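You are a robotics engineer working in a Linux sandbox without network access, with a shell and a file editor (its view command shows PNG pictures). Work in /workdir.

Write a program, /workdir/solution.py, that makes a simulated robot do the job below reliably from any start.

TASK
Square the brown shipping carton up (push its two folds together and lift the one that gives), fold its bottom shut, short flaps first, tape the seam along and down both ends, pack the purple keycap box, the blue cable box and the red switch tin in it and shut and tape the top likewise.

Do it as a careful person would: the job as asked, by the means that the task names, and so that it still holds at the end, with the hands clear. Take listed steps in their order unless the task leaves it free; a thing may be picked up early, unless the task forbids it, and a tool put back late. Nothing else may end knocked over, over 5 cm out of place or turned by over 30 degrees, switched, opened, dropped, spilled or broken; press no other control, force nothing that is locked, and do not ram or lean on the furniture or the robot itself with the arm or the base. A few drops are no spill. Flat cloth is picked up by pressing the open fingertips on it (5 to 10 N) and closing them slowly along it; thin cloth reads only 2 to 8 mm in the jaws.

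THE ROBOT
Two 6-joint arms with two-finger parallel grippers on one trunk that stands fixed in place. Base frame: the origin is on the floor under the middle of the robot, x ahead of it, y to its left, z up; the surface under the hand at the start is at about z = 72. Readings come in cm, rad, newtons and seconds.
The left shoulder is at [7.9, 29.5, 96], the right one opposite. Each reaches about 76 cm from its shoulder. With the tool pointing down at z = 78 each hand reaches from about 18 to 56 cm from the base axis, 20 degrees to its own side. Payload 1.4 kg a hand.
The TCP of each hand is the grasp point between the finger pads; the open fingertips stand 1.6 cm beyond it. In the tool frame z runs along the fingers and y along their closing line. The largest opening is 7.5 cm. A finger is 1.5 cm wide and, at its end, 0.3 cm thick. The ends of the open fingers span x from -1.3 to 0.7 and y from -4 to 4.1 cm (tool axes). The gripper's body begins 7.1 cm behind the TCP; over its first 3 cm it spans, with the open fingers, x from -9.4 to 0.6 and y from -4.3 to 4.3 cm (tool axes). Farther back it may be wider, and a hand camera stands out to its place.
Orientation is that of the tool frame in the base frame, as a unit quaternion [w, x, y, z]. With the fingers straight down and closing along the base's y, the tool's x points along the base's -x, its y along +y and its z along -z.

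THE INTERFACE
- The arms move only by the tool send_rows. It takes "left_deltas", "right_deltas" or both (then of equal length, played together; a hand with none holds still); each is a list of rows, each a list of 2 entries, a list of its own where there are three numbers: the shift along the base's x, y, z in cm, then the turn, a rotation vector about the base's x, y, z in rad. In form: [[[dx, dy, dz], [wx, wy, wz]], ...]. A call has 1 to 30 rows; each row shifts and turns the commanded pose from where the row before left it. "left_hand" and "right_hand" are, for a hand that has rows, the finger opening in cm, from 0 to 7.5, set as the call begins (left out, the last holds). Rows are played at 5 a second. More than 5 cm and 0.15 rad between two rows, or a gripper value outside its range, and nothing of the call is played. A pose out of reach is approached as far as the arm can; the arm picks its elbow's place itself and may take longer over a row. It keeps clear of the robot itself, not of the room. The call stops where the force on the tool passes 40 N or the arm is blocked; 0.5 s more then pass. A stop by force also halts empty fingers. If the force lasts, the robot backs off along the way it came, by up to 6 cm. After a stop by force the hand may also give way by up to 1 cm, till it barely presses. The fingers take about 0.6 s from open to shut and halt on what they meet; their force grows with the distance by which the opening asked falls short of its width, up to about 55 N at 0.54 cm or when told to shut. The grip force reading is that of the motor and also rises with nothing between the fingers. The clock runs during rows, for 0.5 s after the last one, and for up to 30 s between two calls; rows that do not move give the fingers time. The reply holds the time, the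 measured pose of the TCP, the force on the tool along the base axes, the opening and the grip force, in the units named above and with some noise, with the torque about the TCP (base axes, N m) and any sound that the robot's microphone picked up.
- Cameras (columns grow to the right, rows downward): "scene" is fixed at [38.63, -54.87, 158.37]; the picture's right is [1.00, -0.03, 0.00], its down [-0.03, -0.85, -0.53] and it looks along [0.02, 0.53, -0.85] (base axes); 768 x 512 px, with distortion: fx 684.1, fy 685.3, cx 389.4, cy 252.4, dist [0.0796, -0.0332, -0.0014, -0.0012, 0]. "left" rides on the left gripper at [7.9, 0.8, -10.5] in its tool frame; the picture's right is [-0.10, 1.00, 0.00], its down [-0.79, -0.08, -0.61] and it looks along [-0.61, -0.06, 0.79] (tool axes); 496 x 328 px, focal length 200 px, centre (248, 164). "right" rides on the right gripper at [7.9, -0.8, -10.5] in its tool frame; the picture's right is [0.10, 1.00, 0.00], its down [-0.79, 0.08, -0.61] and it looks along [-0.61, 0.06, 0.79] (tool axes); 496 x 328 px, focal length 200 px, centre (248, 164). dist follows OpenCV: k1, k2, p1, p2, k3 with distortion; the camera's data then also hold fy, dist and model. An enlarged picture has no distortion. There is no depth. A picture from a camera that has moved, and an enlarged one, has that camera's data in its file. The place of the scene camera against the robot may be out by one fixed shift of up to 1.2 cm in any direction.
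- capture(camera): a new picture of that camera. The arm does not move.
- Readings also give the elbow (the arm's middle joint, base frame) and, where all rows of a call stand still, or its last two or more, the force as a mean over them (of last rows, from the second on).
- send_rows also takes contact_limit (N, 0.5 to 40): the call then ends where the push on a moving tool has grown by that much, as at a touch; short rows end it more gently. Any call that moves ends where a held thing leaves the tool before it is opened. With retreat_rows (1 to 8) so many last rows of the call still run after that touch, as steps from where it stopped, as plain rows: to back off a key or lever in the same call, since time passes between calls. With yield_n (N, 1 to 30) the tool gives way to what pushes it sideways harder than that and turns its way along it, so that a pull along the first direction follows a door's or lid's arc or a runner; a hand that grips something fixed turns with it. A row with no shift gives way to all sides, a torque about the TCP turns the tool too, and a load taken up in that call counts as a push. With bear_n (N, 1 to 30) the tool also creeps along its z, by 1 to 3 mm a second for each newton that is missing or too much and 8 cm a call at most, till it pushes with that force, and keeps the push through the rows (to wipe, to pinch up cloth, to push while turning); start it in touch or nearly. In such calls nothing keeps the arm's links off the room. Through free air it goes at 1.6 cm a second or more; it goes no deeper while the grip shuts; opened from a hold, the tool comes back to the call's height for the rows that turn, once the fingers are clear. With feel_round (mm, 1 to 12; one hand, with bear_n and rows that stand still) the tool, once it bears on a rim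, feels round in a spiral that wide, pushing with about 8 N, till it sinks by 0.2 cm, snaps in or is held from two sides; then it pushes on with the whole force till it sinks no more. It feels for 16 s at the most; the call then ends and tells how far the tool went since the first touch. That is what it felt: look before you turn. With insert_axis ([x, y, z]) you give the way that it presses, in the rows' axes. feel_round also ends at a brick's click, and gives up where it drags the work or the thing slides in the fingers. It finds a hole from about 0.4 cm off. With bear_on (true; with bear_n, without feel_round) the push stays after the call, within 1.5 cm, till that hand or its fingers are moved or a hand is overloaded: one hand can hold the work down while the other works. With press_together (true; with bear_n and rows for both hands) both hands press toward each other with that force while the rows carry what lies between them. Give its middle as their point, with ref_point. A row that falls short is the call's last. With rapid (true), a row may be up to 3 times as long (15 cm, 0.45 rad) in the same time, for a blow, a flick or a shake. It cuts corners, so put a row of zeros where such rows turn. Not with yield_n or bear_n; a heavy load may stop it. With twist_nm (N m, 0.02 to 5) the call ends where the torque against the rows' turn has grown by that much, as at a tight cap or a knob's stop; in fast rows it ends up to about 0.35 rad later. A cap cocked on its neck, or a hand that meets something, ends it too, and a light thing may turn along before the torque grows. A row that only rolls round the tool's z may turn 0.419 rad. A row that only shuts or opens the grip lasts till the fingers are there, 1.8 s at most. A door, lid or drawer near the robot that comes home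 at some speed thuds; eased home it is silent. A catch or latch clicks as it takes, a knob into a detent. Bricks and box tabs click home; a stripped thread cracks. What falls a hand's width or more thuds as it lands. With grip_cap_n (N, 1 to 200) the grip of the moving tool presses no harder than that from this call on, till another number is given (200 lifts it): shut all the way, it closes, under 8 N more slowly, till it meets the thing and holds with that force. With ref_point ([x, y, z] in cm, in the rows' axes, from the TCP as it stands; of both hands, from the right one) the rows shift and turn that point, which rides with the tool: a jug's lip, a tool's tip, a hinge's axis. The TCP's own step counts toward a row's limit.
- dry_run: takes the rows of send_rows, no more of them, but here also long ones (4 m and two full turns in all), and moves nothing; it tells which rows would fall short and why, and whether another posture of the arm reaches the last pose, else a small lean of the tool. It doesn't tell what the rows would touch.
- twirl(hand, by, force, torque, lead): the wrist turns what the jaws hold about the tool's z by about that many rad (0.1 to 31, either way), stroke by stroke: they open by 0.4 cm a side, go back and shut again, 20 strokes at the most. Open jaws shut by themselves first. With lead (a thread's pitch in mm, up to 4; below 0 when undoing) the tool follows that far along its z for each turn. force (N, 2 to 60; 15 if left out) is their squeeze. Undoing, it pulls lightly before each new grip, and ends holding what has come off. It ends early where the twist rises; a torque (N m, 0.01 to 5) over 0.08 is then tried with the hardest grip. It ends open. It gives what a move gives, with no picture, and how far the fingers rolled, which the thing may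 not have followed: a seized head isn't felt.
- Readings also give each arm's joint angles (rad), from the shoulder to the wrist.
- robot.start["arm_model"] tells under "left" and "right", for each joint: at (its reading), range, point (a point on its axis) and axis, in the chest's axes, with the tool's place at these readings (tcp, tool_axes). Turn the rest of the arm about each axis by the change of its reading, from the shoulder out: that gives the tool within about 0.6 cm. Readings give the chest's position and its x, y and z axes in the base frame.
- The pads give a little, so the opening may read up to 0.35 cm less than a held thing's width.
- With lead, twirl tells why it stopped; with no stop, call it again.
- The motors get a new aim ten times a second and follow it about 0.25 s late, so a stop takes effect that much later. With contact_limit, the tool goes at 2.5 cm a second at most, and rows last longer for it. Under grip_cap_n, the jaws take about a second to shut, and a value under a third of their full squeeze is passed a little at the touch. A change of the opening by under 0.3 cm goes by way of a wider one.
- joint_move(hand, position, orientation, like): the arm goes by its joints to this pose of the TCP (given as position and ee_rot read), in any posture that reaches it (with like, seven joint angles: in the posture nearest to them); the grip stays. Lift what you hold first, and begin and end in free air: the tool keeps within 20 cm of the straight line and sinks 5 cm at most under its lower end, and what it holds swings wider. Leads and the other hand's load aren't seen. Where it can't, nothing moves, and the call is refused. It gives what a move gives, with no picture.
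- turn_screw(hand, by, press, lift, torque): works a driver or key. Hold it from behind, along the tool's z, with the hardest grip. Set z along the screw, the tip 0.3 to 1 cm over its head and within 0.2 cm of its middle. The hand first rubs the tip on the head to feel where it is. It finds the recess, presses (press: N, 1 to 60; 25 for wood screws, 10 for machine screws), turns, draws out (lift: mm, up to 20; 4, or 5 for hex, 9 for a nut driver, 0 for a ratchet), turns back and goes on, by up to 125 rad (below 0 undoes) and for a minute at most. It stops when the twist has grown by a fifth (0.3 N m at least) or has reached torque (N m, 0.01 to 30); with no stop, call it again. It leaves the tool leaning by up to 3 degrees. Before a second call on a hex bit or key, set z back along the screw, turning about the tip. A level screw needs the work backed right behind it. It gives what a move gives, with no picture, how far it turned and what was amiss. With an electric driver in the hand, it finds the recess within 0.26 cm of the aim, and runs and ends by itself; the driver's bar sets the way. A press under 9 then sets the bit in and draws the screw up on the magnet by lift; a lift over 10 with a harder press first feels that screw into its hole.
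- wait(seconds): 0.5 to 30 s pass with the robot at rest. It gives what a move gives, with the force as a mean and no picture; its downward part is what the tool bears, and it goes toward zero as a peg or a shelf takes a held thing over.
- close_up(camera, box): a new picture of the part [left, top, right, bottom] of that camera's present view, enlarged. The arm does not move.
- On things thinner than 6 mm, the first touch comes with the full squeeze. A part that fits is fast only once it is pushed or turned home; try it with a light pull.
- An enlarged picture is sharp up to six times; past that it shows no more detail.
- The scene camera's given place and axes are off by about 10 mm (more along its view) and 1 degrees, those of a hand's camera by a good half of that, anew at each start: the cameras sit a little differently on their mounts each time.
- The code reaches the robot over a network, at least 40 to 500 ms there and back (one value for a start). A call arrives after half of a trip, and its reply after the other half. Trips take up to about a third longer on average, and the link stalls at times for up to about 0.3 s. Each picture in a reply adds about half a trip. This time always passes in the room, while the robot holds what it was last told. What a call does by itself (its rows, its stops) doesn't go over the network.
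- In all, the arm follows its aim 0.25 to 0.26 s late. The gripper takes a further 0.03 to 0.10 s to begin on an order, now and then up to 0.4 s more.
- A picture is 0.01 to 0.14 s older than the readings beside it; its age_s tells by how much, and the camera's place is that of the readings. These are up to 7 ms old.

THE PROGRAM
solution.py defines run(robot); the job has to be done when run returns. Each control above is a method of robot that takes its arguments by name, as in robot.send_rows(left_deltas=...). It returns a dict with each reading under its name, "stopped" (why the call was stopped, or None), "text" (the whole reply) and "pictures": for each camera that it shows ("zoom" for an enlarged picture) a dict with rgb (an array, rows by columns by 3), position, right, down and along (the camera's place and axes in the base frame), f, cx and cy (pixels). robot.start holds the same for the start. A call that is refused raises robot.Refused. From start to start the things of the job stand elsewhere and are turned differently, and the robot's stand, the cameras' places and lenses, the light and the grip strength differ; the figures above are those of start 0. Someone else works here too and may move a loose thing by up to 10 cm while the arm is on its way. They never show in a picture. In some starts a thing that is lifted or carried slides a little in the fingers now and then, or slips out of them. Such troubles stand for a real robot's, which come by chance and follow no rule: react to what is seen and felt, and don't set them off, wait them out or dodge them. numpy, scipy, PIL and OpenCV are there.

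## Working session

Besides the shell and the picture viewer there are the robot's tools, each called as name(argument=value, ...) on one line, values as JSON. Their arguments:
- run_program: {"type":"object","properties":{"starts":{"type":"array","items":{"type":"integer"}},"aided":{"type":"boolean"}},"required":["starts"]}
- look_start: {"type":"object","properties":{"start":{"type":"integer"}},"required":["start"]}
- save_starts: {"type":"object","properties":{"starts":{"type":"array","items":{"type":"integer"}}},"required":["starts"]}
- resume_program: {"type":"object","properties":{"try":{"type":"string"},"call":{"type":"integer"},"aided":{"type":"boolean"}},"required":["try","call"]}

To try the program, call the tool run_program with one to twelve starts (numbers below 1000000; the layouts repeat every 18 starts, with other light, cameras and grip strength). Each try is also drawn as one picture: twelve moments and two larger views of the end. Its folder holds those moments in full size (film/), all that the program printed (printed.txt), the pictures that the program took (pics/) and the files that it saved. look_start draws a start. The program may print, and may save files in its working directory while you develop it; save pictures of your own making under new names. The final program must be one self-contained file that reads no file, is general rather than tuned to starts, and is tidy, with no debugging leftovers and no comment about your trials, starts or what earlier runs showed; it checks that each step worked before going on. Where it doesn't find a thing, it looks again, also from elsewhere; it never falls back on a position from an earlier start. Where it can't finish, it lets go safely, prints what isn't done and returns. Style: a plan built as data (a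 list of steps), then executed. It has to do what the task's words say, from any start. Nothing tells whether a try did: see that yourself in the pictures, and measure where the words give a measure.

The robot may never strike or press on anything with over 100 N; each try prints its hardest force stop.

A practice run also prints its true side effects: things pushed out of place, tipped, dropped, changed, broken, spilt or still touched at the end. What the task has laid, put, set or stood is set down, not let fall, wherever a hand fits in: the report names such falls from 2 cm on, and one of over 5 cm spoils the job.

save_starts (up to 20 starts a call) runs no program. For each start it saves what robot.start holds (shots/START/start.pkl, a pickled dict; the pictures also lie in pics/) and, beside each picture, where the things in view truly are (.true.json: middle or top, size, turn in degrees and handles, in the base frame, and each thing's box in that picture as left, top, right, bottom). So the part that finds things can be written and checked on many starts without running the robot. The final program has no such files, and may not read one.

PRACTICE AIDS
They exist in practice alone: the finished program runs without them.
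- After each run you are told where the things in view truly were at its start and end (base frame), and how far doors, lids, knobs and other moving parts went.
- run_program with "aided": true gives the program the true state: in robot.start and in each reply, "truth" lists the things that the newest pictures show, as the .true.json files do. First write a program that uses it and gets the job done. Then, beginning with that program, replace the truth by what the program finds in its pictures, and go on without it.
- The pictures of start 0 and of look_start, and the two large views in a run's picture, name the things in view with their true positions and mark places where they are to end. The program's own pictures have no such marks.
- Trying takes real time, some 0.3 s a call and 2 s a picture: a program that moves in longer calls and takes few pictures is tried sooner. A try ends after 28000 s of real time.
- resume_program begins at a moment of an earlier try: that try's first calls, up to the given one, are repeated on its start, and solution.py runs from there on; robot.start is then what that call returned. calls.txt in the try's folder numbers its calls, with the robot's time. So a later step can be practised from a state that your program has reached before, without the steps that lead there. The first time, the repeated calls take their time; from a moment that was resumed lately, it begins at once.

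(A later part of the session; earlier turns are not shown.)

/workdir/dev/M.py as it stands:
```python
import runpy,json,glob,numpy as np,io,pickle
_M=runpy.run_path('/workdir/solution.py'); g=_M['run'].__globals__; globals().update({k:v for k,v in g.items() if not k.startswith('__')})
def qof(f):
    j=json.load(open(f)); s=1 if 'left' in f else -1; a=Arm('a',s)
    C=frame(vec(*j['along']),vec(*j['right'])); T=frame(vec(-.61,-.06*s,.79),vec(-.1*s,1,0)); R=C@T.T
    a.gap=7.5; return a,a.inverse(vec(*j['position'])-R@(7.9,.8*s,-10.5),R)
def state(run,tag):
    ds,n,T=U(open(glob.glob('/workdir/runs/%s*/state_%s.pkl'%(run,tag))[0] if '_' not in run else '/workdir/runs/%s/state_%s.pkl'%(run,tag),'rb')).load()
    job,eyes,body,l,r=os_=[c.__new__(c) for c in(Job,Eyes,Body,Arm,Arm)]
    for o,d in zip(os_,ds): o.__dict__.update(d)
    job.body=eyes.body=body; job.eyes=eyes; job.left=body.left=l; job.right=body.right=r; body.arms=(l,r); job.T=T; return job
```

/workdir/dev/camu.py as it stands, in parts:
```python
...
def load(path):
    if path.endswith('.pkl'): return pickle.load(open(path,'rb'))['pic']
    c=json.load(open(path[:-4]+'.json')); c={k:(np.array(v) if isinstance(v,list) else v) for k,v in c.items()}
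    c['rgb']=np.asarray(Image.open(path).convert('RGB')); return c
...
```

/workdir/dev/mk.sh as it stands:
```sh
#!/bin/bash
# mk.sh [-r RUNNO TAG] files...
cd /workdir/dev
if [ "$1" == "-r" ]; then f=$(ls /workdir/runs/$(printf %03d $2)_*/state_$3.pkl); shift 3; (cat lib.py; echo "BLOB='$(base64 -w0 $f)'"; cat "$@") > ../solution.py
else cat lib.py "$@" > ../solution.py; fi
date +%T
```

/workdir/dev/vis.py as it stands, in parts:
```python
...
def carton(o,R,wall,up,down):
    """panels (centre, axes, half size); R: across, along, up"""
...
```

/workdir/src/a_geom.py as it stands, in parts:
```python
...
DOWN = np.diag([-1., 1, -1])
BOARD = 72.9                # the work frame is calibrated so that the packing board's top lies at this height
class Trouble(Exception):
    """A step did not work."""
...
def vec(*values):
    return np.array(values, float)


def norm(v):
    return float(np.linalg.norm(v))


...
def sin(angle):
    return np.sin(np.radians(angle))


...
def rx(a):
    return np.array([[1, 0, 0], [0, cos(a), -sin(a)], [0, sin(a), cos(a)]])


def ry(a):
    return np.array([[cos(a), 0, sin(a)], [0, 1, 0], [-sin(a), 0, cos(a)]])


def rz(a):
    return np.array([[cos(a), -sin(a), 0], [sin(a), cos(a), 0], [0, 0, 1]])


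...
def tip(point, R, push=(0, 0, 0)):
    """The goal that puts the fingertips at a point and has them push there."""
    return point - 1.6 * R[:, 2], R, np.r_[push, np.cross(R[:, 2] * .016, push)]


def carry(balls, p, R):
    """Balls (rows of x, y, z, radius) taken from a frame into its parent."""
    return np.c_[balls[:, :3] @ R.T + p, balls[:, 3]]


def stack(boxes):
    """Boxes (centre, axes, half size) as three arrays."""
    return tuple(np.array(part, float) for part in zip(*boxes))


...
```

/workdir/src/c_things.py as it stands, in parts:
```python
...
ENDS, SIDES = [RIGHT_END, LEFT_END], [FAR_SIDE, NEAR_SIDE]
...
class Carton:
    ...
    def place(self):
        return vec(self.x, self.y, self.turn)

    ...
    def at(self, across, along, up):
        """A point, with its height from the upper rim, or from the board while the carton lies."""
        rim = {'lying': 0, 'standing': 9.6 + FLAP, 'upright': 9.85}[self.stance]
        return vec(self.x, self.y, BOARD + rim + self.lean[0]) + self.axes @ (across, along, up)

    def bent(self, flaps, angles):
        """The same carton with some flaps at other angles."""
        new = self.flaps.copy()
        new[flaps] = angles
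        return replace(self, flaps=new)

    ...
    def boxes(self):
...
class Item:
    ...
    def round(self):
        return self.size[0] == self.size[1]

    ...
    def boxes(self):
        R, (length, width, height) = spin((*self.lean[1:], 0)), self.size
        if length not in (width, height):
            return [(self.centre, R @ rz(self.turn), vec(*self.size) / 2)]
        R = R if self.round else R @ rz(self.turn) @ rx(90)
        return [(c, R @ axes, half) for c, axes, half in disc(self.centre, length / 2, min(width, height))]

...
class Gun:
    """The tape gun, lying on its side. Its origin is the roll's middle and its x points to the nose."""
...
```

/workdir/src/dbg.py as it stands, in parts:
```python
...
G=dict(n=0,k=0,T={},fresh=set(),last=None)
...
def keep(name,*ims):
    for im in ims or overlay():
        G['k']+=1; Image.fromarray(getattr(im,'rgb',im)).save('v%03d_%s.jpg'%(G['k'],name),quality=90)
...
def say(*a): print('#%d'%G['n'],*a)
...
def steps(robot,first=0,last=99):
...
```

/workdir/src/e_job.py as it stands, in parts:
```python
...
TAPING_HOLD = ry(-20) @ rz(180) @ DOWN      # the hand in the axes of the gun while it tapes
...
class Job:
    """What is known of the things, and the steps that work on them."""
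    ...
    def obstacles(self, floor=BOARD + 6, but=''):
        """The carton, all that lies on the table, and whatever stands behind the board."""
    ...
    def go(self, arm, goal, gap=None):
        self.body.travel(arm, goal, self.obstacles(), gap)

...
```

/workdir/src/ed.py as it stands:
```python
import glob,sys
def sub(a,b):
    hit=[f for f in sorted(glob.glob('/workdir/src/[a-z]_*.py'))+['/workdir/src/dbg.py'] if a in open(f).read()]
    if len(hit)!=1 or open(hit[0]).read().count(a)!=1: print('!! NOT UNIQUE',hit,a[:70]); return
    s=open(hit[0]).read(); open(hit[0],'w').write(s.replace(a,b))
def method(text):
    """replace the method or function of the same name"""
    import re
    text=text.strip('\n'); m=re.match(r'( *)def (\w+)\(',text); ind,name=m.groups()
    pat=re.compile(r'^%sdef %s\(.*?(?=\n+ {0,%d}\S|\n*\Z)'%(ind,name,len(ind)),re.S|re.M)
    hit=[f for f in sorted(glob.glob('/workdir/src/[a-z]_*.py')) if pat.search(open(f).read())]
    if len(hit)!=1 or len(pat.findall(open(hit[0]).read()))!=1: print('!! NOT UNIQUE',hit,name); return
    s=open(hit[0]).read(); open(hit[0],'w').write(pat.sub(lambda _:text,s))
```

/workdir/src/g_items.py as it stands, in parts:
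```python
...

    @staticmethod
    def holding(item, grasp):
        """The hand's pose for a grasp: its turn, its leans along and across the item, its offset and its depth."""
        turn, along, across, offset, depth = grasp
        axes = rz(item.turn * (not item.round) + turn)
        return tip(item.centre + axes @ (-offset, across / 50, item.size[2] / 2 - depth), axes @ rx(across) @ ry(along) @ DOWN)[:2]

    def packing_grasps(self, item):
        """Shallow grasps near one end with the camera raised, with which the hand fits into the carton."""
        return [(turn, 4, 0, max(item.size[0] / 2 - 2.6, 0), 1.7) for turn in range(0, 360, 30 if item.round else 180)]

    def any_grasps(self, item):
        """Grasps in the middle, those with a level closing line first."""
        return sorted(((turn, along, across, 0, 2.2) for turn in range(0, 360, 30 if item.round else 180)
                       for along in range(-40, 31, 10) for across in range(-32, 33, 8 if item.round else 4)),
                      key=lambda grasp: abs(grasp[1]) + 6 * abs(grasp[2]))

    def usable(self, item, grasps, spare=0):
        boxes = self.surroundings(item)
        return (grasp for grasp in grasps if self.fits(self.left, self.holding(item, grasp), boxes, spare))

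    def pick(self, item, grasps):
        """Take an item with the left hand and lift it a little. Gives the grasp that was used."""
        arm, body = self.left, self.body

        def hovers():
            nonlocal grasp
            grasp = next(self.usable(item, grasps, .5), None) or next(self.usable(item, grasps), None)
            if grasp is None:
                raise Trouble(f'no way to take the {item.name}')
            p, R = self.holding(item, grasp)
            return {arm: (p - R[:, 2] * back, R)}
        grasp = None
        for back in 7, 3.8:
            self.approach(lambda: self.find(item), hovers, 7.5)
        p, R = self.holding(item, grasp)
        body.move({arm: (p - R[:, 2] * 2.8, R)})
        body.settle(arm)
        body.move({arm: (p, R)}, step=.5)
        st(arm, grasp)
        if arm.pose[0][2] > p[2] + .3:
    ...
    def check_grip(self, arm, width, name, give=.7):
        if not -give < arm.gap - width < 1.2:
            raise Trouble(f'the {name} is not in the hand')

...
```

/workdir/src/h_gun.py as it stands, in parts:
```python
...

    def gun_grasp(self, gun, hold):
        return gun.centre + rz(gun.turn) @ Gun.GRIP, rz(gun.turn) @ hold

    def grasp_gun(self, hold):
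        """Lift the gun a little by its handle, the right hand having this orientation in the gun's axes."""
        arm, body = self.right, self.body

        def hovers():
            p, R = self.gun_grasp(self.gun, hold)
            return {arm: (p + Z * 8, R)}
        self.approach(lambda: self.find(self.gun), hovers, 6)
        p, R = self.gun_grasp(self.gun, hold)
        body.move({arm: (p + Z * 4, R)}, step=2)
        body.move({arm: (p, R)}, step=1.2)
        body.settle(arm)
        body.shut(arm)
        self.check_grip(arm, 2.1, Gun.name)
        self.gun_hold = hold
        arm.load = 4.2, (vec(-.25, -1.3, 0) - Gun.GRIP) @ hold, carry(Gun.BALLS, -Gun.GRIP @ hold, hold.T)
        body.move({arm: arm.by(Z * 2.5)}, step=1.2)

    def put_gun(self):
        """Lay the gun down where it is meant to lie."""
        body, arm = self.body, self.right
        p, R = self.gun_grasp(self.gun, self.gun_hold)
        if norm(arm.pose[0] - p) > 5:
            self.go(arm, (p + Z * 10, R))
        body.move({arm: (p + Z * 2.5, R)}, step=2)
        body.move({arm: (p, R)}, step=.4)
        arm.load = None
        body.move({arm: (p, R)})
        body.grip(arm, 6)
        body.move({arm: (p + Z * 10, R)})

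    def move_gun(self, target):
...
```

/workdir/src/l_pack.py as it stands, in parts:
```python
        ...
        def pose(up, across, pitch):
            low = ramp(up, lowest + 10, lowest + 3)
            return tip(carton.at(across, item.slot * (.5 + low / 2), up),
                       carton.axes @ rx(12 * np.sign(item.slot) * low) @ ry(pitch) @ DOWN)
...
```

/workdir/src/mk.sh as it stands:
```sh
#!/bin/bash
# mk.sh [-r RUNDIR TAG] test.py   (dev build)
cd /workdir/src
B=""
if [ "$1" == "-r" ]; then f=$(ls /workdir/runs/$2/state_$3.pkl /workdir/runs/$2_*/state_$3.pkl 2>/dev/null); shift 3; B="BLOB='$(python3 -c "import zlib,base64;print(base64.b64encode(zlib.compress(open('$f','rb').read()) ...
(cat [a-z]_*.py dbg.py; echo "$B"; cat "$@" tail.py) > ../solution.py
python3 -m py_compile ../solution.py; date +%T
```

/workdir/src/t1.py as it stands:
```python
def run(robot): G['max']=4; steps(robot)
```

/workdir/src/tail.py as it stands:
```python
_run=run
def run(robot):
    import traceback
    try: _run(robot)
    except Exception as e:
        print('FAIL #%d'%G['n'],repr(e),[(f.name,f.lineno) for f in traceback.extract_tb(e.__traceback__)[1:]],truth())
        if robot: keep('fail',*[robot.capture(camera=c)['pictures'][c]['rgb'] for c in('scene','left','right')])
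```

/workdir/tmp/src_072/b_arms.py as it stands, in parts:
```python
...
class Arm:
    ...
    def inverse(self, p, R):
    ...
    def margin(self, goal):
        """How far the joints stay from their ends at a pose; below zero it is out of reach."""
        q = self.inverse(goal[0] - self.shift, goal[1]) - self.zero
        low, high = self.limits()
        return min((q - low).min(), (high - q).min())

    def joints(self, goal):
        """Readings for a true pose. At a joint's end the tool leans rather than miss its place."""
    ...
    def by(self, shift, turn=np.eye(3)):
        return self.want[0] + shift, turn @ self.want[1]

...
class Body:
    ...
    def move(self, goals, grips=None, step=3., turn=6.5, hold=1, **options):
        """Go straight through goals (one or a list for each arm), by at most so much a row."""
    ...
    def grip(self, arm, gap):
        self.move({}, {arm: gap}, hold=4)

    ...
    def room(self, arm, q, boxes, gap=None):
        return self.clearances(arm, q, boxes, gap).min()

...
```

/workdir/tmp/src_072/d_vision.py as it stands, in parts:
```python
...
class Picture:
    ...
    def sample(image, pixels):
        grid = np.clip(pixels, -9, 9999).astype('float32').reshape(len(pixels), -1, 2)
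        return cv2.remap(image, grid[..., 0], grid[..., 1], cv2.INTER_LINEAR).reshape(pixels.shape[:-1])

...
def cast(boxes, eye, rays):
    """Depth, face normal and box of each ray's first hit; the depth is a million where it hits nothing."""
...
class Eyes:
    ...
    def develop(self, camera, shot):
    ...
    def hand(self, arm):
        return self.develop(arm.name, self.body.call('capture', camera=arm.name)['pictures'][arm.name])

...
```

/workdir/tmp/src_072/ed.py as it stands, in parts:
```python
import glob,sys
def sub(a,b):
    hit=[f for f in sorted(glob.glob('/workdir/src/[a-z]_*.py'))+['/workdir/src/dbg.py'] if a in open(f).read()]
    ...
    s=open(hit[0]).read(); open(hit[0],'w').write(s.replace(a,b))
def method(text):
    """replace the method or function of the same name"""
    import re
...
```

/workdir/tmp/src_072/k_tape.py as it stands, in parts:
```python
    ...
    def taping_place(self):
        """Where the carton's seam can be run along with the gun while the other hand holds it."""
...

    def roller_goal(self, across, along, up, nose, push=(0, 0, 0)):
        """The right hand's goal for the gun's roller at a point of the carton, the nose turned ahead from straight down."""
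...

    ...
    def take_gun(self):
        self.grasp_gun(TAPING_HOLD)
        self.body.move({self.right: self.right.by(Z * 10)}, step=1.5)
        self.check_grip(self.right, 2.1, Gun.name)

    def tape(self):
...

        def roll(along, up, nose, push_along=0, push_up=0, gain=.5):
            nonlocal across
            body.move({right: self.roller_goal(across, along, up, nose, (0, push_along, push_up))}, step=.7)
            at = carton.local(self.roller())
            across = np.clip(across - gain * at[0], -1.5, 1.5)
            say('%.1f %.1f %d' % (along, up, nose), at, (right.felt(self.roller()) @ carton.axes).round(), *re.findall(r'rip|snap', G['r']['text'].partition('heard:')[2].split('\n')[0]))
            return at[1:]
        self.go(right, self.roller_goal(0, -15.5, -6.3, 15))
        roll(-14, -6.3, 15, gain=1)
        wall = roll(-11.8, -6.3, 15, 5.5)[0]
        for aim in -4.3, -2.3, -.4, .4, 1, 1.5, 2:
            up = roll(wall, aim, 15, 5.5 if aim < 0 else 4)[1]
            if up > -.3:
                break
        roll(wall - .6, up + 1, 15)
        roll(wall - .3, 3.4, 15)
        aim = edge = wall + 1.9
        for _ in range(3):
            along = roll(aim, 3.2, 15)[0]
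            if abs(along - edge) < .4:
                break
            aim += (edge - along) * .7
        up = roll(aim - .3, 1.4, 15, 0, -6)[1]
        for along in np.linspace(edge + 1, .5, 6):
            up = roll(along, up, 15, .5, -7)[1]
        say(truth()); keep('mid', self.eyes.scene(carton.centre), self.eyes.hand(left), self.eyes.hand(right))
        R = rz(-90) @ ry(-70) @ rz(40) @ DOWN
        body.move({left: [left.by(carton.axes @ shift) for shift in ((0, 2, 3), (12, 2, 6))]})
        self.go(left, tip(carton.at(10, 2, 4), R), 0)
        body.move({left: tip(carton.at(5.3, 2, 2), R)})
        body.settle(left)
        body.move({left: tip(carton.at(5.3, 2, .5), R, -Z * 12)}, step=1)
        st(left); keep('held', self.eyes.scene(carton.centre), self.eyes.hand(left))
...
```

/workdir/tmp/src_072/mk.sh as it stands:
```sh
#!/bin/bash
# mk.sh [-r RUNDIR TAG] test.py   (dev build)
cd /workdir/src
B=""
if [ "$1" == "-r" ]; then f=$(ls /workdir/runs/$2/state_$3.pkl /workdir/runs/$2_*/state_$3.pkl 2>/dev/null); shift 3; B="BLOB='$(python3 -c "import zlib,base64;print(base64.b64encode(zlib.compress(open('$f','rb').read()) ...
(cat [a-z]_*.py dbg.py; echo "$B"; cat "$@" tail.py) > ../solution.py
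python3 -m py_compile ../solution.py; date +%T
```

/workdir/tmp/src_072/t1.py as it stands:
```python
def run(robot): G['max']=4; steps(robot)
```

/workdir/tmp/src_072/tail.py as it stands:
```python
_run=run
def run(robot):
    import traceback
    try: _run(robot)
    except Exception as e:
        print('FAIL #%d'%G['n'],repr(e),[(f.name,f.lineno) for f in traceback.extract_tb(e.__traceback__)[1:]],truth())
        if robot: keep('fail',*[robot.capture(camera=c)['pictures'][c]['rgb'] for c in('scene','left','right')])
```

```bash
cd /workdir; cat > /tmp/p.py <<'E'
import sys,time; sys.path.insert(0,'dev')
from M import *
import cv2
def measure(picture,pose,hold):
    pixels=np.mgrid[100:400:5,0:140:4].reshape(2,-1).T
    red=picture.sample(picture.tones['red'],pixels)-.5
    p,R=pose
    eye,rays=(picture.pose[0]-p)@R,picture.rays(pixels,picture.pose)@R
    gun=Gun(0,0,0); boxes=stack(gun.boxes())
    def cover(change):
        slide,tilt=change; H=ry(tilt)@hold
        return red@(cast(boxes,gun.centre+Gun.GRIP-X*slide+H@eye,rays@H.T)[0]<99)
    best=max(np.mgrid[-2:10:.25,-30:31:3].reshape(2,-1).T,key=cover)
    return best,cover(best)/red.clip(0).sum()
for d in sorted(glob.glob('runs/07[57]_start*')):
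    m=sorted(glob.glob(d+'/v*_mid.jpg'))[2::3]
    if not m: continue
    job=state(d[5:],11); r=job.right
    f=sorted(glob.glob(d+'/pics/*right.json'))[3]; j=json.load(open(f)); a,q=qof(f); r.read=q; r.gap=2.1
    out=[]
    for x in m:
        j['rgb']=cv2.imread(x)[...,::-1]; pic=job.eyes.develop('right',j); t=time.time()
        b,s=measure(pic,r.pose,TAPING_HOLD); out.append('%5.2f %3d %.2f'%(*b,s))
    print(d[5:],' | '.join(out),'%.1fs'%(time.time()-t),j['rgb'].shape)
E
python3 /tmp/p.py
```

```text
075_start202 -0.25  -3 0.93 1.5s (328, 496, 3)
075_start203  0.00   3 0.87 |  0.25   6 0.85 1.5s (328, 496, 3)
075_start204  0.00  -3 0.90 |  0.00  -3 0.90 1.5s (328, 496, 3)
075_start205 -0.25   3 0.92 |  0.00   3 0.92 1.5s (328, 496, 3)
075_start206  0.00   3 0.90 |  0.00   3 0.90 1.5s (328, 496, 3)
075_start207  0.00   3 0.87 |  0.25   3 0.86 1.5s (328, 496, 3)
075_start208 -0.25   0 0.84 |  0.25   3 0.83 1.5s (328, 496, 3)
075_start209  0.00   0 0.85 |  0.00   3 0.84 1.5s (328, 496, 3)
075_start210  0.00  -3 0.94 |  0.00  -3 0.94 1.5s (328, 496, 3)
075_start212 -0.75  -3 0.90 1.5s (328, 496, 3)
075_start213  0.00   3 0.86 1.5s (328, 496, 3)
077_start212 -0.25  -3 0.89 | -0.25  -3 0.89 | -0.50  -6 0.91 1.4s (328, 496, 3)
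077_start213 -0.25   6 0.86 | -0.50   0 0.87 1.4s (328, 496, 3)
077_start214 -0.25  -9 0.88 |  0.00  -6 0.88 1.4s (328, 496, 3)
077_start215  0.00   0 0.89 |  0.00   0 0.84 1.4s (328, 496, 3)
077_start216  0.25  -3 0.92 |  0.25  -3 0.91 1.4s (328, 496, 3)
077_start217  0.00  -3 0.91 |  0.00   3 0.90 1.4s (328, 496, 3)
077_start219  0.00  -3 0.87 |  0.50   6 0.86 1.4s (328, 496, 3)
077_start220  0.50   3 0.91 1.4s (328, 496, 3)
077_start221  0.25   3 0.87 |  0.00   0 0.88 1.4s (328, 496, 3)
077_start225  0.00   0 0.81 |  0.50   3 0.74 1.4s (328, 496, 3)
077_start227  0.00   0 0.86 |  5.50 -27 0.93 1.4s (328, 496, 3)
077_start230  0.25   6 0.89 |  0.00   0 0.90 1.4s (328, 496, 3)
```

```bash
cd /workdir/src; cp -r /workdir/src /workdir/tmp/src_077; cat > /tmp/e.py <<'E'
from ed import *
method('''    def put_gun(self):
        """Lay the gun down where it is meant to lie."""
        body, arm = self.body, self.right
        p, R = self.gun_grasp(self.gun, *self.gun_hold)
        if norm(arm.pose[0] - p) > 5:
            self.carry_gun((p + Z * 4, R))
        body.move({arm: (p + Z * 2.5, R)}, step=2)
        body.move({arm: (p, R)}, step=.4)
        arm.load = None
        body.move({arm: (p, R)})
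        body.grip(arm, 6)
        body.move({arm: (p + Z * 10, R)})
''')
sub('''    def gun_grasp(self, gun, hold):
        return gun.centre + rz(gun.turn) @ Gun.GRIP, rz(gun.turn) @ hold
''','''    @staticmethod
    def gun_grasp(gun, hold, grip=Gun.GRIP):
        return gun.centre + rz(gun.turn) @ grip, rz(gun.turn) @ hold

    def note_hold(self, hold, grip):
        """Note the right hand's orientation and place in the axes of the gun that it holds."""
        self.gun_hold = hold, grip
        self.right.load = 4.2, (vec(-.25, -1.3, 0) - grip) @ hold, carry(Gun.BALLS, -grip @ hold, hold.T)

    def gun_has_slid(self):
        """Look whether the gun has slid along its handle or tipped in the fingers, and note how it sits."""
        picture, (p, R), gun = self.eyes.hand(self.right), self.right.pose, Gun(0, 0, 0)
        pixels = picture.centre + np.mgrid[-150:150:5, -160:-22:4].reshape(2, -1).T
        red, boxes = picture.sample(picture.tones['red'], pixels) - .5, stack(gun.boxes())
        eye, rays = (picture.pose[0] - p) @ R, picture.rays(pixels, picture.pose) @ R

        def cover(change):
            hold = ry(change[1]) @ TAPING_HOLD
            return red @ (cast(boxes, gun.centre + Gun.GRIP - X * change[0] + hold @ eye, rays @ hold.T)[0] < 99)
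        slide, tilt = max(np.mgrid[-2:10:.4, -32:33:4].reshape(2, -1).T, key=cover)
        say('hold %.1f %d' % (slide, tilt)); keep('hold', picture)
        slid = abs(slide) > 1.3 or abs(tilt) > 17
        if slid:
            self.note_hold(ry(tilt / 2) @ TAPING_HOLD, Gun.GRIP - X * slide)
        return slid

    def carry_gun(self, goal):
        """Bring the gun to a goal low over board and carton, so that it cannot fall far; else by any free way."""
        arm, boxes = self.right, self.obstacles(BOARD, Gun.name)

        def lowest(q, middle):
            R = arm.place(q)[1]
            poses = ((vec(*(middle - R @ arm.load[1])[:2], z), R) for z in BOARD + np.arange(6, 45, 1.2))
            return next((pose for pose in poses if arm.margin(pose) > .03 and self.body.room(arm, arm.joints(pose), boxes) > 2), None)
        middles = [p + R @ arm.load[1] for p, R in (arm.want, goal[:2])]
        way = list(map(lowest, np.linspace(arm.q, arm.joints(goal), 16)[1:-1], np.linspace(*middles, 16)[1:-1]))
        say('low way', [pose and round(pose[0][2] - BOARD) for pose in way])
        if None in way:
            return self.go(arm, goal)
        heights = maximum_filter1d([p[2] for p, _ in way], 3)
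        self.body.move({arm: [(vec(*p[:2], z), R) for (p, R), z in zip(way, heights)] + [goal]})
''')
sub('''        self.gun_hold = hold
        arm.load = 4.2, (vec(-.25, -1.3, 0) - Gun.GRIP) @ hold, carry(Gun.BALLS, -Gun.GRIP @ hold, hold.T)
''','''        self.note_hold(hold, Gun.GRIP)
''')
sub('''self.right.by(Z * 10)}, step=1.5)
        self.check_grip(self.right, 2.1''','''self.right.by(Z * 1.5)}, step=1.5)
        self.check_grip(self.right, 2.1''')
sub('''        self.go(right, self.roller_goal(0, -15.5, -6.3, 15))
''','''        self.carry_gun(self.roller_goal(0, -15.5, -6.3, 15))
        if self.gun_has_slid():
            raise Trouble('the tape gun has slid in the fingers')
''')
E
PYTHONPATH=.:$PYTHONPATH python3 /tmp/e.py; sed -n 1,22p a_geom.py
```

```text
"""Square a flat carton, fold and tape its bottom, pack three things in it, fold and tape its top.

Lengths are in cm, forces in newtons, joint angles in radians and all other angles in degrees.
A pose is (position, rotation matrix). A goal is a pose, with the push of the tool as an optional third entry.
"""
import re
from contextlib import suppress
from dataclasses import dataclass, field, replace
from itertools import dropwhile, islice

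import cv2
import numpy as np
from scipy.optimize import lsq_linear
from scipy.spatial.transform import Rotation

X, Y, Z = np.eye(3)
DOWN = np.diag([-1., 1, -1])
BOARD = 72.9                # the work frame is calibrated so that the packing board's top lies at this height


class Trouble(Exception):
    """A step did not work."""
```

```bash
cd /workdir/src; sed -i 's/^from scipy.optimize import lsq_linear/from scipy.ndimage import maximum_filter1d\nfrom scipy.optimize import lsq_linear/' a_geom.py; ./mk.sh t1.py; cd ..; cat > /tmp/p.py <<'E'
import sys,time; sys.path.insert(0,'dev')
from M import *
np.set_printoptions(precision=2,suppress=True,linewidth=160)
g['say']=print
for k,d in enumerate(['077_start220','077_start227','077_start213','077_start221','075_start205','075_start207']):
    job=state(d,21); r=job.right; l=job.left; body=job.body
    x,y,t=job.taping_place(); print(d,job.gun.centre,round(job.gun.turn),y)
    job.carton=replace(job.carton,x=x,y=y,turn=t).bent(ENDS+SIDES,90)
    if k%2: job.carton=replace(job.carton,stance=state(d,10).carton.stance)
    hold=TAPING_HOLD; job.note_hold(hold,Gun.GRIP); r.gap=2.1
    l.q=l.joints(tip(job.carton.at(0,6.5,.3),job.carton.axes @ ry(-5) @ rx(-40) @ rz(-90) @ DOWN))
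    def show(qs):
        for q in qs:
            p,R=r.place(q); G=R@hold.T; c=p-G@Gun.GRIP; b=carry(Gun.BALLS,c,G)
            print(q,c,'nose',G[:,0],'low %.1f'%((b[:,2]-b[:,3]).min()-BOARD))
    def play(paths,grips=None):
        print(len(paths[r]))
        if k==0: show([r.inverse(*x) for x in paths[r]][::4])
    body.play=play
    p,R=job.gun_grasp(job.gun,hold); r.want=(p+Z*4,R); r.q=r.joints(r.want); t=time.time()
    job.carry_gun(job.roller_goal(0,-15.5,-6.3,15))
    pl=tip(job.carton.at(5.3,2,.5)+vec(0,15,8),rz(-90) @ ry(-70) @ rz(40) @ DOWN); l.q=l.joints(pl)
    r.want=job.roller_goal(0,14,7,-20)[:2]; r.q=r.joints(r.want); job.carry_gun((p+Z*4,R)); print('%.1fs'%(time.time()-t))
E
python3 /tmp/p.py
```

```text
12:34:46
077_start220 [ 44.06 -50.22  75.79] 44 -16
low way [6, 6, 7, 8, 8, 10, 11, 14, 18, 20, 23, 25, 26, 28]
32
[-0.89  0.86  1.44  0.8   0.42  1.31] [ 46.04 -49.17  81.73] nose [0.65 0.76 0.1 ] low 5.4
[-0.81  0.89  1.35  0.75  0.51  1.08] [ 47.83 -46.71  82.83] nose [0.38 0.92 0.11] low 5.9
[-0.71  0.92  1.27  0.68  0.6   0.85] [ 49.81 -44.33  82.88] nose [0.08 1.   0.03] low 5.3
[-0.62  0.87  1.17  0.68  0.69  0.63] [ 51.79 -41.86  86.12] nose [-0.19  0.97 -0.14] low 8.1
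[-0.52  0.82  1.04  0.73  0.77  0.41] [ 54.12 -39.56  90.76] nose [-0.38  0.85 -0.37] low 12.4
[-0.43  0.77  0.96  0.69  0.85  0.17] [ 57.   -37.45  93.78] nose [-0.44  0.65 -0.62] low 15.0
[-0.35  0.7   1.03  0.59  0.94 -0.09] [ 59.28 -34.9   94.72] nose [-0.38  0.43 -0.82] low 14.8
[-0.29  0.65  1.25  0.32  1.03 -0.34] [ 62.14 -32.72  92.6 ] nose [-0.18  0.24 -0.95] low 9.8
low way [32, 32, 32, 32, 31, 30, 28, 26, 24, 23, 20, 13, 7, 6]
40
[ 0.9  -0.42  2.23  0.03 -0.29 -0.27] [ 38.11  -8.25 101.29] nose [ 0.22 -0.19 -0.96] low 15.0
[ 0.62 -0.36  2.08  0.27 -0.18 -0.04] [ 39.61 -14.18  99.93] nose [-0.07 -0.1  -0.99] low 14.5
[ 0.31 -0.24  1.89  0.54 -0.05  0.15] [ 40.23 -20.54  99.25] nose [-0.32  0.09 -0.94] low 15.3
[ 0.02 -0.08  1.75  0.71  0.07  0.31] [ 40.48 -26.02  97.84] nose [-0.45  0.36 -0.82] low 15.9
[-0.17  0.04  1.68  0.78  0.13  0.43] [ 40.67 -29.74  96.14] nose [-0.44  0.58 -0.68] low 15.8
[-0.35  0.18  1.59  0.88  0.19  0.57] [ 41.03 -33.31  95.26] nose [-0.34  0.78 -0.53] low 16.6
[-0.51  0.31  1.52  0.94  0.23  0.72] [ 41.57 -36.77  93.9 ] nose [-0.15  0.92 -0.36] low 16.4
[-0.65  0.44  1.44  1.02  0.27  0.89] [ 42.38 -40.32  93.12] nose [ 0.1   0.97 -0.2 ] low 16.1
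[-0.77  0.62  1.54  0.86  0.31  1.07] [ 43.26 -43.94  86.03] nose [ 0.36  0.93 -0.06] low 9.4
[-0.88  0.8   1.49  0.82  0.36  1.28] [ 44.64 -48.06  81.94] nose [0.62 0.78 0.05] low 5.8
0.5s
077_start227 [ 43.73 -50.97  75.79] 46 -16
low way [6, 6, 7, 8, 10, 10, 11, 23, 25, 29, None, None, None, 35]
17
low way [40, 41, 40, 40, 38, 37, 36, 34, 32, 30, 28, 20, 8, 6]
42
0.7s
077_start213 [ 39.95 -37.11  75.79] 45 -10.111173786756247
low way [6, 6, 7, 8, 11, 14, 17, 18, 20, 23, 24, 26, 28, 29]
32
low way [32, 32, 32, 32, 31, 30, 28, 26, 24, 23, 20, 19, 17, 6]
41
0.5s
077_start221 [ 43.52 -57.3   75.81] 45 -16
low way [6, 6, 7, None, None, None, None, None, None, None, None, None, None, 20]
18
low way [40, 41, 40, 40, 38, 36, 34, 32, 30, 26, 11, 10, 7, 6]
43
0.6s
075_start205 [ 42.49 -58.89  75.84] 45 -16
low way [6, 6, 7, 8, 10, 11, 11, 12, 13, 19, 23, 24, 26, 20]
33
low way [32, 34, 32, 32, 31, 29, 25, 17, 14, 13, 11, 10, 8, 6]
41
0.4s
075_start207 [ 40.74 -47.9   75.81] 46 -16
low way [6, 6, 7, 8, 10, 18, 22, 25, 28, None, None, None, None, None]
17
low way [40, 41, 40, 40, 38, 37, 36, 34, 31, 30, 28, 25, 7, 6]
44
0.7s
```

```bash
cd /workdir/src; cat > /tmp/e.py <<'E'
from ed import *
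method('''    def carry_gun(self, goal):
        """Bring the gun to a goal low over board and carton, so that it cannot fall far; else by any free way."""
        arm, boxes = self.right, self.obstacles(BOARD + 2, Gun.name)
        middles = np.linspace(*[p + R @ arm.load[1] for p, R in (arm.want, goal[:2])], 16)[1:-1]
        turns = [arm.place(q)[1] for q in np.linspace(arm.q, arm.joints(goal), 16)[1:-1]]

        def lowest(middle, R):
            x, y, _ = np.maximum(middle, (0, self.gun.y, 0)) - R @ arm.load[1]
            poses = ((vec(x, y, z), R) for z in BOARD + np.arange(8, 45, 1.2))
            return next((pose for pose in poses if arm.margin(pose) > .03 and self.body.room(arm, arm.joints(pose), boxes) > 2), None)
        ways = [list(map(lowest, middles + np.outer(sin(np.arange(12, 180, 12)), bulge), turns))
                for bulge in ((0, -7, 0), (-5, -5, 0), (-5, -12, 0))]
        for way in ways: say('low way', [pose and round(pose[0][2] - BOARD) for pose in way])
        way = min(filter(all, ways), key=lambda way: sum(p[2] for p, _ in way), default=None)
        if not way:
            return self.go(arm, goal)
        heights = maximum_filter1d([p[2] for p, _ in way], 3)
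        self.body.move({arm: [(vec(*p[:2], z), R) for (p, R), z in zip(way, heights)] + [goal]})
''')
E
PYTHONPATH=.:$PYTHONPATH python3 /tmp/e.py; ./mk.sh t1.py; cd ..; python3 /tmp/p.py
```

```text
12:35:08
077_start220 [ 44.06 -50.22  75.79] 44 -16
low way [8, 8, 9, 10, 10, None, None, None, None, 16, 18, 19, 20, 22]
low way [8, 8, 9, 10, 10, 12, 13, 14, 15, 20, 24, 25, 27, 27]
low way [8, 8, 9, 10, 10, 12, 13, 14, 15, 16, 18, 19, 20, 22]
31
[-0.9   0.8   1.45  0.83  0.42  1.3 ] [ 45.65 -49.5   83.75] nose [0.65 0.76 0.1 ] low 7.4
[-0.88  0.86  1.31  0.89  0.52  1.  ] [ 44.98 -48.43  84.95] nose [0.38 0.92 0.12] low 8.1
[-0.84  0.93  1.15  0.9   0.62  0.7 ] [ 45.42 -48.62  85.  ] nose [0.09 1.   0.04] low 7.5
[-0.79  0.99  0.96  0.96  0.73  0.42] [ 46.73 -48.84  85.69] nose [-0.18  0.98 -0.11] low 7.7
[-0.73  1.06  0.75  1.02  0.85  0.13] [ 49.06 -49.09  86.08] nose [-0.38  0.86 -0.33] low 7.8
[-0.63  0.96  0.85  0.88  0.95 -0.11] [ 52.66 -46.81  87.14] nose [-0.45  0.66 -0.6 ] low 8.4
[-0.48  0.78  1.1   0.6   1.02 -0.27] [ 56.98 -40.87  88.8 ] nose [-0.38  0.43 -0.82] low 8.9
[-0.31  0.68  1.35  0.21  1.06 -0.4 ] [ 62.   -33.79  88.74] nose [-0.16  0.22 -0.96] low 5.7
low way [33, 33, 33, 32, 28, 21, 20, 19, 16, 14, 13, 12, 9, 8]
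low way [32, 33, 32, 30, 24, 21, 20, 19, 16, 14, 13, 12, 9, 8]
low way [33, 33, 25, 24, 24, 21, 20, 19, 16, 14, 13, 12, 9, 8]
42
[ 0.88 -0.5   2.25  0.07 -0.28 -0.28] [ 37.48  -9.63 102.71] nose [ 0.24 -0.17 -0.96] low 16.4
[ 0.44 -0.59  2.16  0.39 -0.02 -0.14] [ 37.07 -20.45 101.65] nose [-0.03 -0.1  -0.99] low 16.1
[ 0.11 -0.52  2.34  0.31  0.16 -0.12] [ 36.71 -27.05  93.11] nose [-0.23 -0.02 -0.97] low 8.3
[-0.28 -0.28  2.21  0.42  0.32 -0.09] [ 35.9  -34.99  90.21] nose [-0.41  0.22 -0.88] low 7.1
[-0.5  -0.01  2.03  0.52  0.34  0.  ] [ 35.52 -40.3   88.24] nose [-0.46  0.46 -0.76] low 6.9
[-0.64  0.2   1.84  0.64  0.29  0.15] [ 35.5  -44.05  87.41] nose [-0.4   0.67 -0.62] low 7.6
[-0.74  0.41  1.65  0.75  0.27  0.34] [ 36.36 -46.37  86.29] nose [-0.25  0.85 -0.46] low 8.0
[-0.81  0.59  1.51  0.82  0.26  0.57] [ 37.84 -48.01  84.59] nose [-0.03  0.95 -0.31] low 7.3
[-0.86  0.7   1.41  0.91  0.28  0.82] [ 39.93 -48.81  84.69] nose [ 0.23  0.96 -0.15] low 7.9
[-0.9   0.77  1.44  0.89  0.34  1.11] [ 42.43 -48.63  83.59] nose [ 0.5   0.87 -0.  ] low 7.2
[-0.92  0.84  1.48  0.84  0.39  1.4 ] [ 44.97 -49.81  81.56] nose [0.73 0.68 0.09] low 5.3
1.0s
077_start227 [ 43.73 -50.97  75.79] 46 -16
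low way [8, 8, 9, 10, 12, None, None, None, 15, 16, 18, 19, 20, 22]
low way [8, 8, 9, 10, 12, 12, 13, 14, 15, 27, 31, 32, 34, 34]
low way [8, 8, 9, 10, 12, 12, 13, 14, 15, 16, 18, 19, 20, 22]
32
low way [40, 40, 40, 39, 28, 22, 20, 19, 16, 15, 13, 12, 10, 8]
low way [40, 40, 40, 30, 24, 22, 20, 19, 16, 15, 13, 12, 10, 8]
low way [40, 40, 30, 24, 24, 22, 20, 19, 16, 15, 13, 12, 10, 8]
44
1.1s
077_start213 [ 39.95 -37.11  75.79] 45 -10.111173786756247
low way [8, 8, 9, 10, 10, 12, 13, 15, 16, 19, 21, 24, 26, 22]
low way [8, 8, 9, 10, 12, 14, 16, 18, 20, 22, 25, 26, 28, 28]
low way [8, 8, 9, 10, 12, 14, 16, 18, 19, 21, 18, 19, 25, 22]
32
low way [33, 33, 33, 32, 30, 27, 20, 18, 22, 21, 19, 18, 9, 8]
low way [32, 33, 32, 31, 22, 21, 20, 18, 16, 14, 13, 15, 12, 8]
low way [33, 33, 31, 24, 22, 21, 20, 18, 16, 14, 13, 12, 9, 8]
41
1.1s
077_start221 [ 43.52 -57.3   75.81] 45 -16
low way [None, None, None, None, None, None, None, None, None, None, None, None, 20, 22]
low way [8, None, None, None, None, None, None, None, 15, 16, 18, None, None, 22]
low way [8, None, None, None, None, None, None, None, None, None, None, None, 20, 22]
18
low way [40, 40, 39, 37, 22, 21, 20, 18, 16, 14, 13, 12, 9, 8]
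low way [39, 40, 39, 27, 22, 21, 20, 18, 16, 14, 13, 12, 9, 8]
low way [40, 40, 27, 24, 22, 21, 20, 18, 16, 14, 13, 12, 9, 8]
47
0.9s
075_start205 [ 42.49 -58.89  75.84] 45 -16
low way [8, None, None, None, None, None, None, None, None, None, 18, 19, 21, 22]
low way [8, 8, 9, 10, 12, 13, 13, 14, 15, 16, 18, 19, 26, 22]
low way [8, None, None, None, None, None, None, None, None, None, 18, 19, 21, 22]
33
low way [33, 33, 32, 24, 24, 22, 20, 19, 16, 15, 13, 12, 10, 8]
low way [33, 33, 32, 24, 24, 22, 20, 19, 16, 15, 13, 12, 10, 8]
low way [33, 33, 25, 24, 24, 22, 20, 19, 16, 15, 13, 12, 10, 8]
46
0.9s
075_start207 [ 40.74 -47.9   75.81] 46 -16
low way [8, 8, 9, 10, 12, 12, 13, 14, 15, 16, 18, 19, 20, 22]
low way [8, 8, 9, 10, 12, 12, 13, 14, 26, None, None, None, None, None]
low way [8, 8, 9, 10, 12, 12, 13, 14, 15, 16, 18, 19, 20, 22]
32
low way [40, 40, 40, 39, 28, 21, 20, 19, 16, 14, 13, 12, 9, 8]
low way [39, 40, 40, 30, 24, 21, 20, 19, 16, 14, 13, 12, 9, 8]
low way [40, 40, 30, 24, 24, 21, 20, 19, 16, 14, 13, 12, 9, 8]
44
1.0s
```

```bash
cd /workdir/src; cat > /tmp/e.py <<'E'
from ed import *
sub('((0, -7, 0), (-5, -5, 0), (-5, -12, 0))]','((0, -7, 0), (-5, -5, 0), (-5, -12, 0), (-10, -7, 0))]')
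sub('arm.margin(pose) > .03 and self.body.room(arm, arm.joints(pose), boxes) > 2), None)','arm.margin(pose) > .08 and room(arm, arm.joints(pose), boxes) > 2), None)')
sub('arm, boxes = self.right, self.obstacles(BOARD + 2, Gun.name)','arm, room, boxes = self.right, self.body.room, self.obstacles(BOARD + 2, Gun.name)')
sub('''        for way in ways: say('low way', [pose and round(pose[0][2] - BOARD) for pose in way])
''','')
sub('''        if not way:
            return self.go(arm, goal)
''','''        say('low way', way and [round(pose[0][2] - BOARD) for pose in way])
        if not way:
            return self.go(arm, goal)
''')
sub('''        for along in np.linspace(edge + 1, .5, 6):
''','''        if up < -.3:
            roll(wall - 3, 1, 15)
            roll(wall - 6, 5, -25)
            raise Trouble('the roller did not get onto the top')
        for along in np.linspace(edge + 1, .5, 6):
''')
E
PYTHONPATH=.:$PYTHONPATH python3 /tmp/e.py; grep -h "^#[0-9]* -[0-9.]* 1.4 15 " ../runs/07[57]*/log.txt | awk -F'[][]' '{split($2,a," "); print a[3]}' | sort -n | tr '\n' ' '; echo 'def run(robot): steps(robot,22,24)' > t4.py; ./mk.sh -r 077_start227 21 t4.py
```

```text
-1.2 0.9 1. 1.1 1.2 1.2 1.2 1.2 1.2 1.2 1.3 1.3 1.3 1.3 1.3 1.3 1.3 1.3 1.3 1.3 1.4 1.4 1.4 1.4 1.4 1.4 1.4 1.4 1.4 1.4 1.4 1.4 1.4 1.4 1.4 1.4 1.4 1.4 1.4 1.4 1.4 1.4 1.4 1.4 1.4 1.4 1.4 1.4 1.4 1.4 1.4 1.4 1.4 1.4 1.4 1.5 1.5 1.5 1.5 1.5 1.5 1.5 1.5 1.5 1.5 1.5 1.6 1.6 1.6 1.6 1.6 1.6 1.6 1.6 1.7 1.7 1.7 1.8 1.8 1.8 1.8 1.9 12:35:27
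```

resume_program(try="runs/077_start227", call=604, aided=true)

```text
start 227: the program ran to its end; ended at 1383 s after 123 calls; force stops 0; side effects: none; picture: runs/078_start227/film.png
truly, at the start (base frame, cm): brown shipping carton middle [46.7, -13.6, 73.1], turned -46.0 degrees; purple keycap box middle [43.1, 14.8, 74.4], turned -11.0 degrees; brown shipping carton inside top [43.7, -16.5, 80.7], turned -46.0 degrees; blue cable box middle [54.8, 18.5, 74.6], turned -67.0 degrees; red switch tin middle [33.4, 6.0, 75.0], turned 11.0 degrees; brown shipping carton left bottom flap middle [38.7, -17.1, 73.7], turned to 0.0 degrees (shut 90.0, open 0.0); brown shipping carton front bottom flap middle [40.5, -19.5, 73.1], turned to 0.0 degrees (shut 90.0, open 0.0); brown shipping carton left wall middle [44.7, -11.4, 73.7], turned to 2.0 degrees (shut 90.0, open 0.0); packing board middle [48.0, -19.9, 72.4], turned -92.0 degrees; brown shipping carton left top flap middle [50.6, -5.7, 73.7], turned to 0.0 degrees (shut 90.0, open 0.0); brown shipping carton back bottom flap middle [50.9, -30.4, 74.0], turned to 0.0 degrees (shut 90.0, open 0.0); brown shipping carton front top flap middle [53.0, -7.6, 73.1], turned to 0.0 degrees (shut 90.0, open 0.0); brown shipping carton back wall middle [57.1, -24.4, 74.0], turned to 178.0 degrees (shut 90.0, open 0.0); brown shipping carton right bottom flap middle [53.2, -32.3, 73.3], turned to -0.0 degrees (shut 90.0, open 0.0); brown shipping carton right wall middle [59.2, -26.6, 73.3], turned to 2.0 degrees (shut 90.0, open 0.0); brown shipping carton back top flap middle [63.3, -18.4, 74.0], turned to 0.0 degrees (shut 90.0, open 0.0)
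truly, at the end (base frame, cm): brown shipping carton middle [51.1, -10.8, 77.9], turned -45.0 degrees; folded purple t-shirt middle [39.5, 54.9, 75.1], turned -89.0 degrees; folded purple t-shirt middle [39.2, 55.2, 73.0], turned -91.0 degrees; red tape gun middle [46.3, -48.3, 75.8], turned 4.0 degrees; brown shipping carton back top flap middle [42.9, -18.9, 82.7], turned to 89.9 degrees (shut 90.0, open 0.0); brown shipping carton back wall middle [40.2, -21.6, 77.9], turned to 90.2 degrees (shut 90.0, open 0.0); brown shipping carton right top flap middle [50.5, -21.1, 82.3], turned to 89.7 degrees (shut 90.0, open 0.0)
truly, parts that move: brown shipping carton left bottom flap turns from 90 (shut) to 0 (open) degrees: 0 at the start, -1.5 to 129.2 on the way, 89.7 at the end; brown shipping carton front bottom flap turns from 90 (shut) to 0 (open) degrees: 0 at the start, -1.5 to 90.3 on the way, 90 at the end; brown shipping carton left wall turns from 90 (shut) to 0 (open) degrees: 2 at the start, 2 to 134.8 on the way, 89.8 at the end; brown shipping carton left top flap turns from 90 (shut) to 0 (open) degrees: 0 at the start, -1.1 to 129.5 on the way, 89.7 at the end; brown shipping carton back bottom flap turns from 90 (shut) to 0 (open) degrees: 0 at the start, -3.4 to 90.3 on the way, 90 at the end; brown shipping carton front top flap turns from 90 (shut) to 0 (open) degrees: 0 at the start, -1.5 to 89.8 on the way, 89.8 at the end; brown shipping carton back wall turns from 90 (shut) to 0 (open) degrees: 178 at the start, 45.2 to 178 on the way, 90.2 at the end; brown shipping carton right bottom flap turns from 90 (shut) to 0 (open) degrees: -0 at the start, -0 to 130.6 on the way, 89.7 at the end
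23:726 24:727 clock 1383.3 T [ 45.7 -16.2  77.9] 45 t90 w90 b 89? 90? 89? 90? t 89 89 89? 89?
```

```bash
cd /workdir; grep -vE "^#[0-9]+ -?[0-9.]+ -?[0-9.]+ -?[0-9]+ \[" runs/078_start227/log.txt | cut -c1-150 | tail -42
```

```text
#605 STEP 22 tape the top
#609 see [44.  -9.4 77.9] 5 w89 [87. 43. 86. 43.] 0.88 294 T [44.2 -9.7 77.9] 5 t90 w90 b 89 89 89 89 t 86 44 86 43
#614 see [44.  -9.5 78. ] 5 w89 [87. 42. 84. 41.] 0.83 248 T [44.2 -9.7 77.9] 5 t90 w90 b 89 89 89 89 t 86 44 86 43?
#621 see [ 45.4 -16.1  78. ] 44 w89 [86. 43. 83. 44.] 0.86 231 T [ 45.5 -16.   77.9] 45 t90 w90 b 89 89 89 89 t 86 44 86 43
#635 see [ 45.4 -15.8  77.9] 45 w90 [84. 42. 83. 43.] 0.96 321 T [ 45.5 -16.   77.9] 45 t90 w90 b 89? 89 89 89 t 86 44 86 43
#638 4 [0.1 7.  3.6] [ 0.6 -0.9 -3.4] T [ 45.5 -16.   77.9] 45 t90 w90 b 89 89 89 89 t 87 50 87 46
#639 2 [0.4 7.2 1.3] [ 0.3 -0.8 -9.3] T [ 45.5 -16.   77.9] 45 t90 w90 b 89 89 89 89 t 88 76 88 62
#640 0.8 [0.6 7.3 0.2] [  0.4  -1.1 -12.8] T [ 45.5 -16.   77.9] 45 t90 w90 b 89 89 89 89 t 89 89 89 75
#641 0.3 [ 0.4  7.3 -0. ] [  1.   -1.6 -11.4] T [ 45.5 -16.   77.9] 45 t90 w90 b 89 89 89 89 t 90 90 90 85
#641 low way [8, 8, 9, 10, 12, 12, 13, 14, 15, 16, 18, 26, 27, 28]
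#644 hold 0.4 0
#661 T [ 45.5 -16.1  77.9] 45 t90 w90 b 89 90 89 90 t 90 90 90 89
#669  l [47.7 -8.8 83. ] err [-0.   0.3 -0.8] [2. 1. 2.] felt [  0.2  -0.9 -10.3] gap 0.0
#686 T [ 45.7 -16.2  77.9] 45 t90 w90 b 89 90 89 90 t 89 90 89 89
  [690] heard: snap
#691 low way [33, 33, 25, 24, 24, 22, 20, 19, 16, 15, 13, 12, 10, 8]
#701 see [ 45.5 -16.1  78.1] 45 w90 [89. 84. 90. 85.] 0.95 163 T [ 45.7 -16.2  77.9] 45 t90 w90 b 89? 90? 89? 90? t 89? 90 89? 89?
#704 taped left [7.3 7.4 7.4 7.5 7.4 6.2 5.9 5.5]
#707 taped right [8.  8.  8.2 8.3 8.3 5.9 5.4 5.2]
#707 SAVED 22 5s
#707 STEP 23 put the tape gun back
#726 gun True [0.7 0.6 0. ] 0.850184706112703
#726 SAVED 23 6s
#726 STEP 24 take the hands away
#727 SAVED 24 6s
```

```bash
cd /workdir/src; cat > t4.py <<'E'
def run(robot):
    take,grasp,slid=Job.take_gun,Job.gun_grasp,Job.gun_has_slid; n=[0]
    def bad(self):
        n[0]+=1
        if n[0]<=2: Job.gun_grasp=staticmethod(lambda gun,hold,grip=Gun.GRIP: grasp(gun,hold,grip-X*(5.5,4)[n[0]-1]))
        try: take(self)
        finally: Job.gun_grasp=staticmethod(grasp)
    Job.take_gun=bad
    Job.gun_has_slid=lambda self: n[0]!=2 and slid(self)
    G['max']=4
    steps(robot,22,24)
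E
./mk.sh -r 077_start227 21 t4.py
```

```text
13:13:22
```

resume_program(try="runs/077_start227", call=604, aided=true)

```text
start 227: the program ran to its end; ended at 1647 s after 262 calls; force stops 0; side effects: none; picture: runs/079_start227/film.png
truly, at the start (base frame, cm): brown shipping carton middle [46.7, -13.6, 73.1], turned -46.0 degrees; purple keycap box middle [43.1, 14.8, 74.4], turned -11.0 degrees; brown shipping carton inside top [43.7, -16.5, 80.7], turned -46.0 degrees; blue cable box middle [54.8, 18.5, 74.6], turned -67.0 degrees; red switch tin middle [33.4, 6.0, 75.0], turned 11.0 degrees; brown shipping carton left bottom flap middle [38.7, -17.1, 73.7], turned to 0.0 degrees (shut 90.0, open 0.0); brown shipping carton front bottom flap middle [40.5, -19.5, 73.1], turned to 0.0 degrees (shut 90.0, open 0.0); brown shipping carton left wall middle [44.7, -11.4, 73.7], turned to 2.0 degrees (shut 90.0, open 0.0); packing board middle [48.0, -19.9, 72.4], turned -92.0 degrees; brown shipping carton left top flap middle [50.6, -5.7, 73.7], turned to 0.0 degrees (shut 90.0, open 0.0); brown shipping carton back bottom flap middle [50.9, -30.4, 74.0], turned to 0.0 degrees (shut 90.0, open 0.0); brown shipping carton front top flap middle [53.0, -7.6, 73.1], turned to 0.0 degrees (shut 90.0, open 0.0); brown shipping carton back wall middle [57.1, -24.4, 74.0], turned to 178.0 degrees (shut 90.0, open 0.0); brown shipping carton right bottom flap middle [53.2, -32.3, 73.3], turned to -0.0 degrees (shut 90.0, open 0.0); brown shipping carton right wall middle [59.2, -26.6, 73.3], turned to 2.0 degrees (shut 90.0, open 0.0); brown shipping carton back top flap middle [63.3, -18.4, 74.0], turned to 0.0 degrees (shut 90.0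, open 0.0)
truly, at the end (base frame, cm): brown shipping carton middle [51.0, -11.4, 77.9], turned -45.0 degrees; folded purple t-shirt middle [39.5, 54.9, 75.1], turned -89.0 degrees; folded purple t-shirt middle [39.2, 55.2, 73.0], turned -91.0 degrees; red tape gun middle [46.5, -48.2, 75.8], turned 5.0 degrees; brown shipping carton back top flap middle [42.9, -19.5, 82.7], turned to 90.0 degrees (shut 90.0, open 0.0); brown shipping carton back wall middle [40.2, -22.2, 77.9], turned to 90.2 degrees (shut 90.0, open 0.0); brown shipping carton right top flap middle [50.4, -21.7, 82.3], turned to 89.9 degrees (shut 90.0, open 0.0)
truly, parts that move: brown shipping carton left bottom flap turns from 90 (shut) to 0 (open) degrees: 0 at the start, 0 to 89.7 on the way, 89.7 at the end; brown shipping carton front bottom flap turns from 90 (shut) to 0 (open) degrees: 0 at the start, 0 to 90 on the way, 90 at the end; brown shipping carton left wall turns from 90 (shut) to 0 (open) degrees: 2 at the start, 2 to 89.9 on the way, 89.8 at the end; brown shipping carton left top flap turns from 90 (shut) to 0 (open) degrees: 0 at the start, 0 to 90 on the way, 89.9 at the end; brown shipping carton back bottom flap turns from 90 (shut) to 0 (open) degrees: 0 at the start, 0 to 90 on the way, 90 at the end; brown shipping carton front top flap turns from 90 (shut) to 0 (open) degrees: 0 at the start, 0 to 90.3 on the way, 90.3 at the end; brown shipping carton back wall turns from 90 (shut) to 0 (open) degrees: 178 at the start, 90.1 to 178 on the way, 90.2 at the end; brown shipping carton right bottom flap turns from 90 (shut) to 0 (open) degrees: -0 at the start, -0 to 89.7 on the way, 89.7 at the end
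23:865 24:866 clock 1647.3 T [ 45.6 -16.8  77.9] 45 t90 w90 b 89? 90? 89? 90? t 89 90 89? 90?
#644 the tape gun has slid in the fingers [('seal', 1897), ('tape', 1840)]
#701 the roller did not get onto the top [('seal', 1897), ('tape', 1859)]
#747 the tape gun is not in the hand [('seal', 1895), ('bad', 2223), ('take_gun', 1824)]
```

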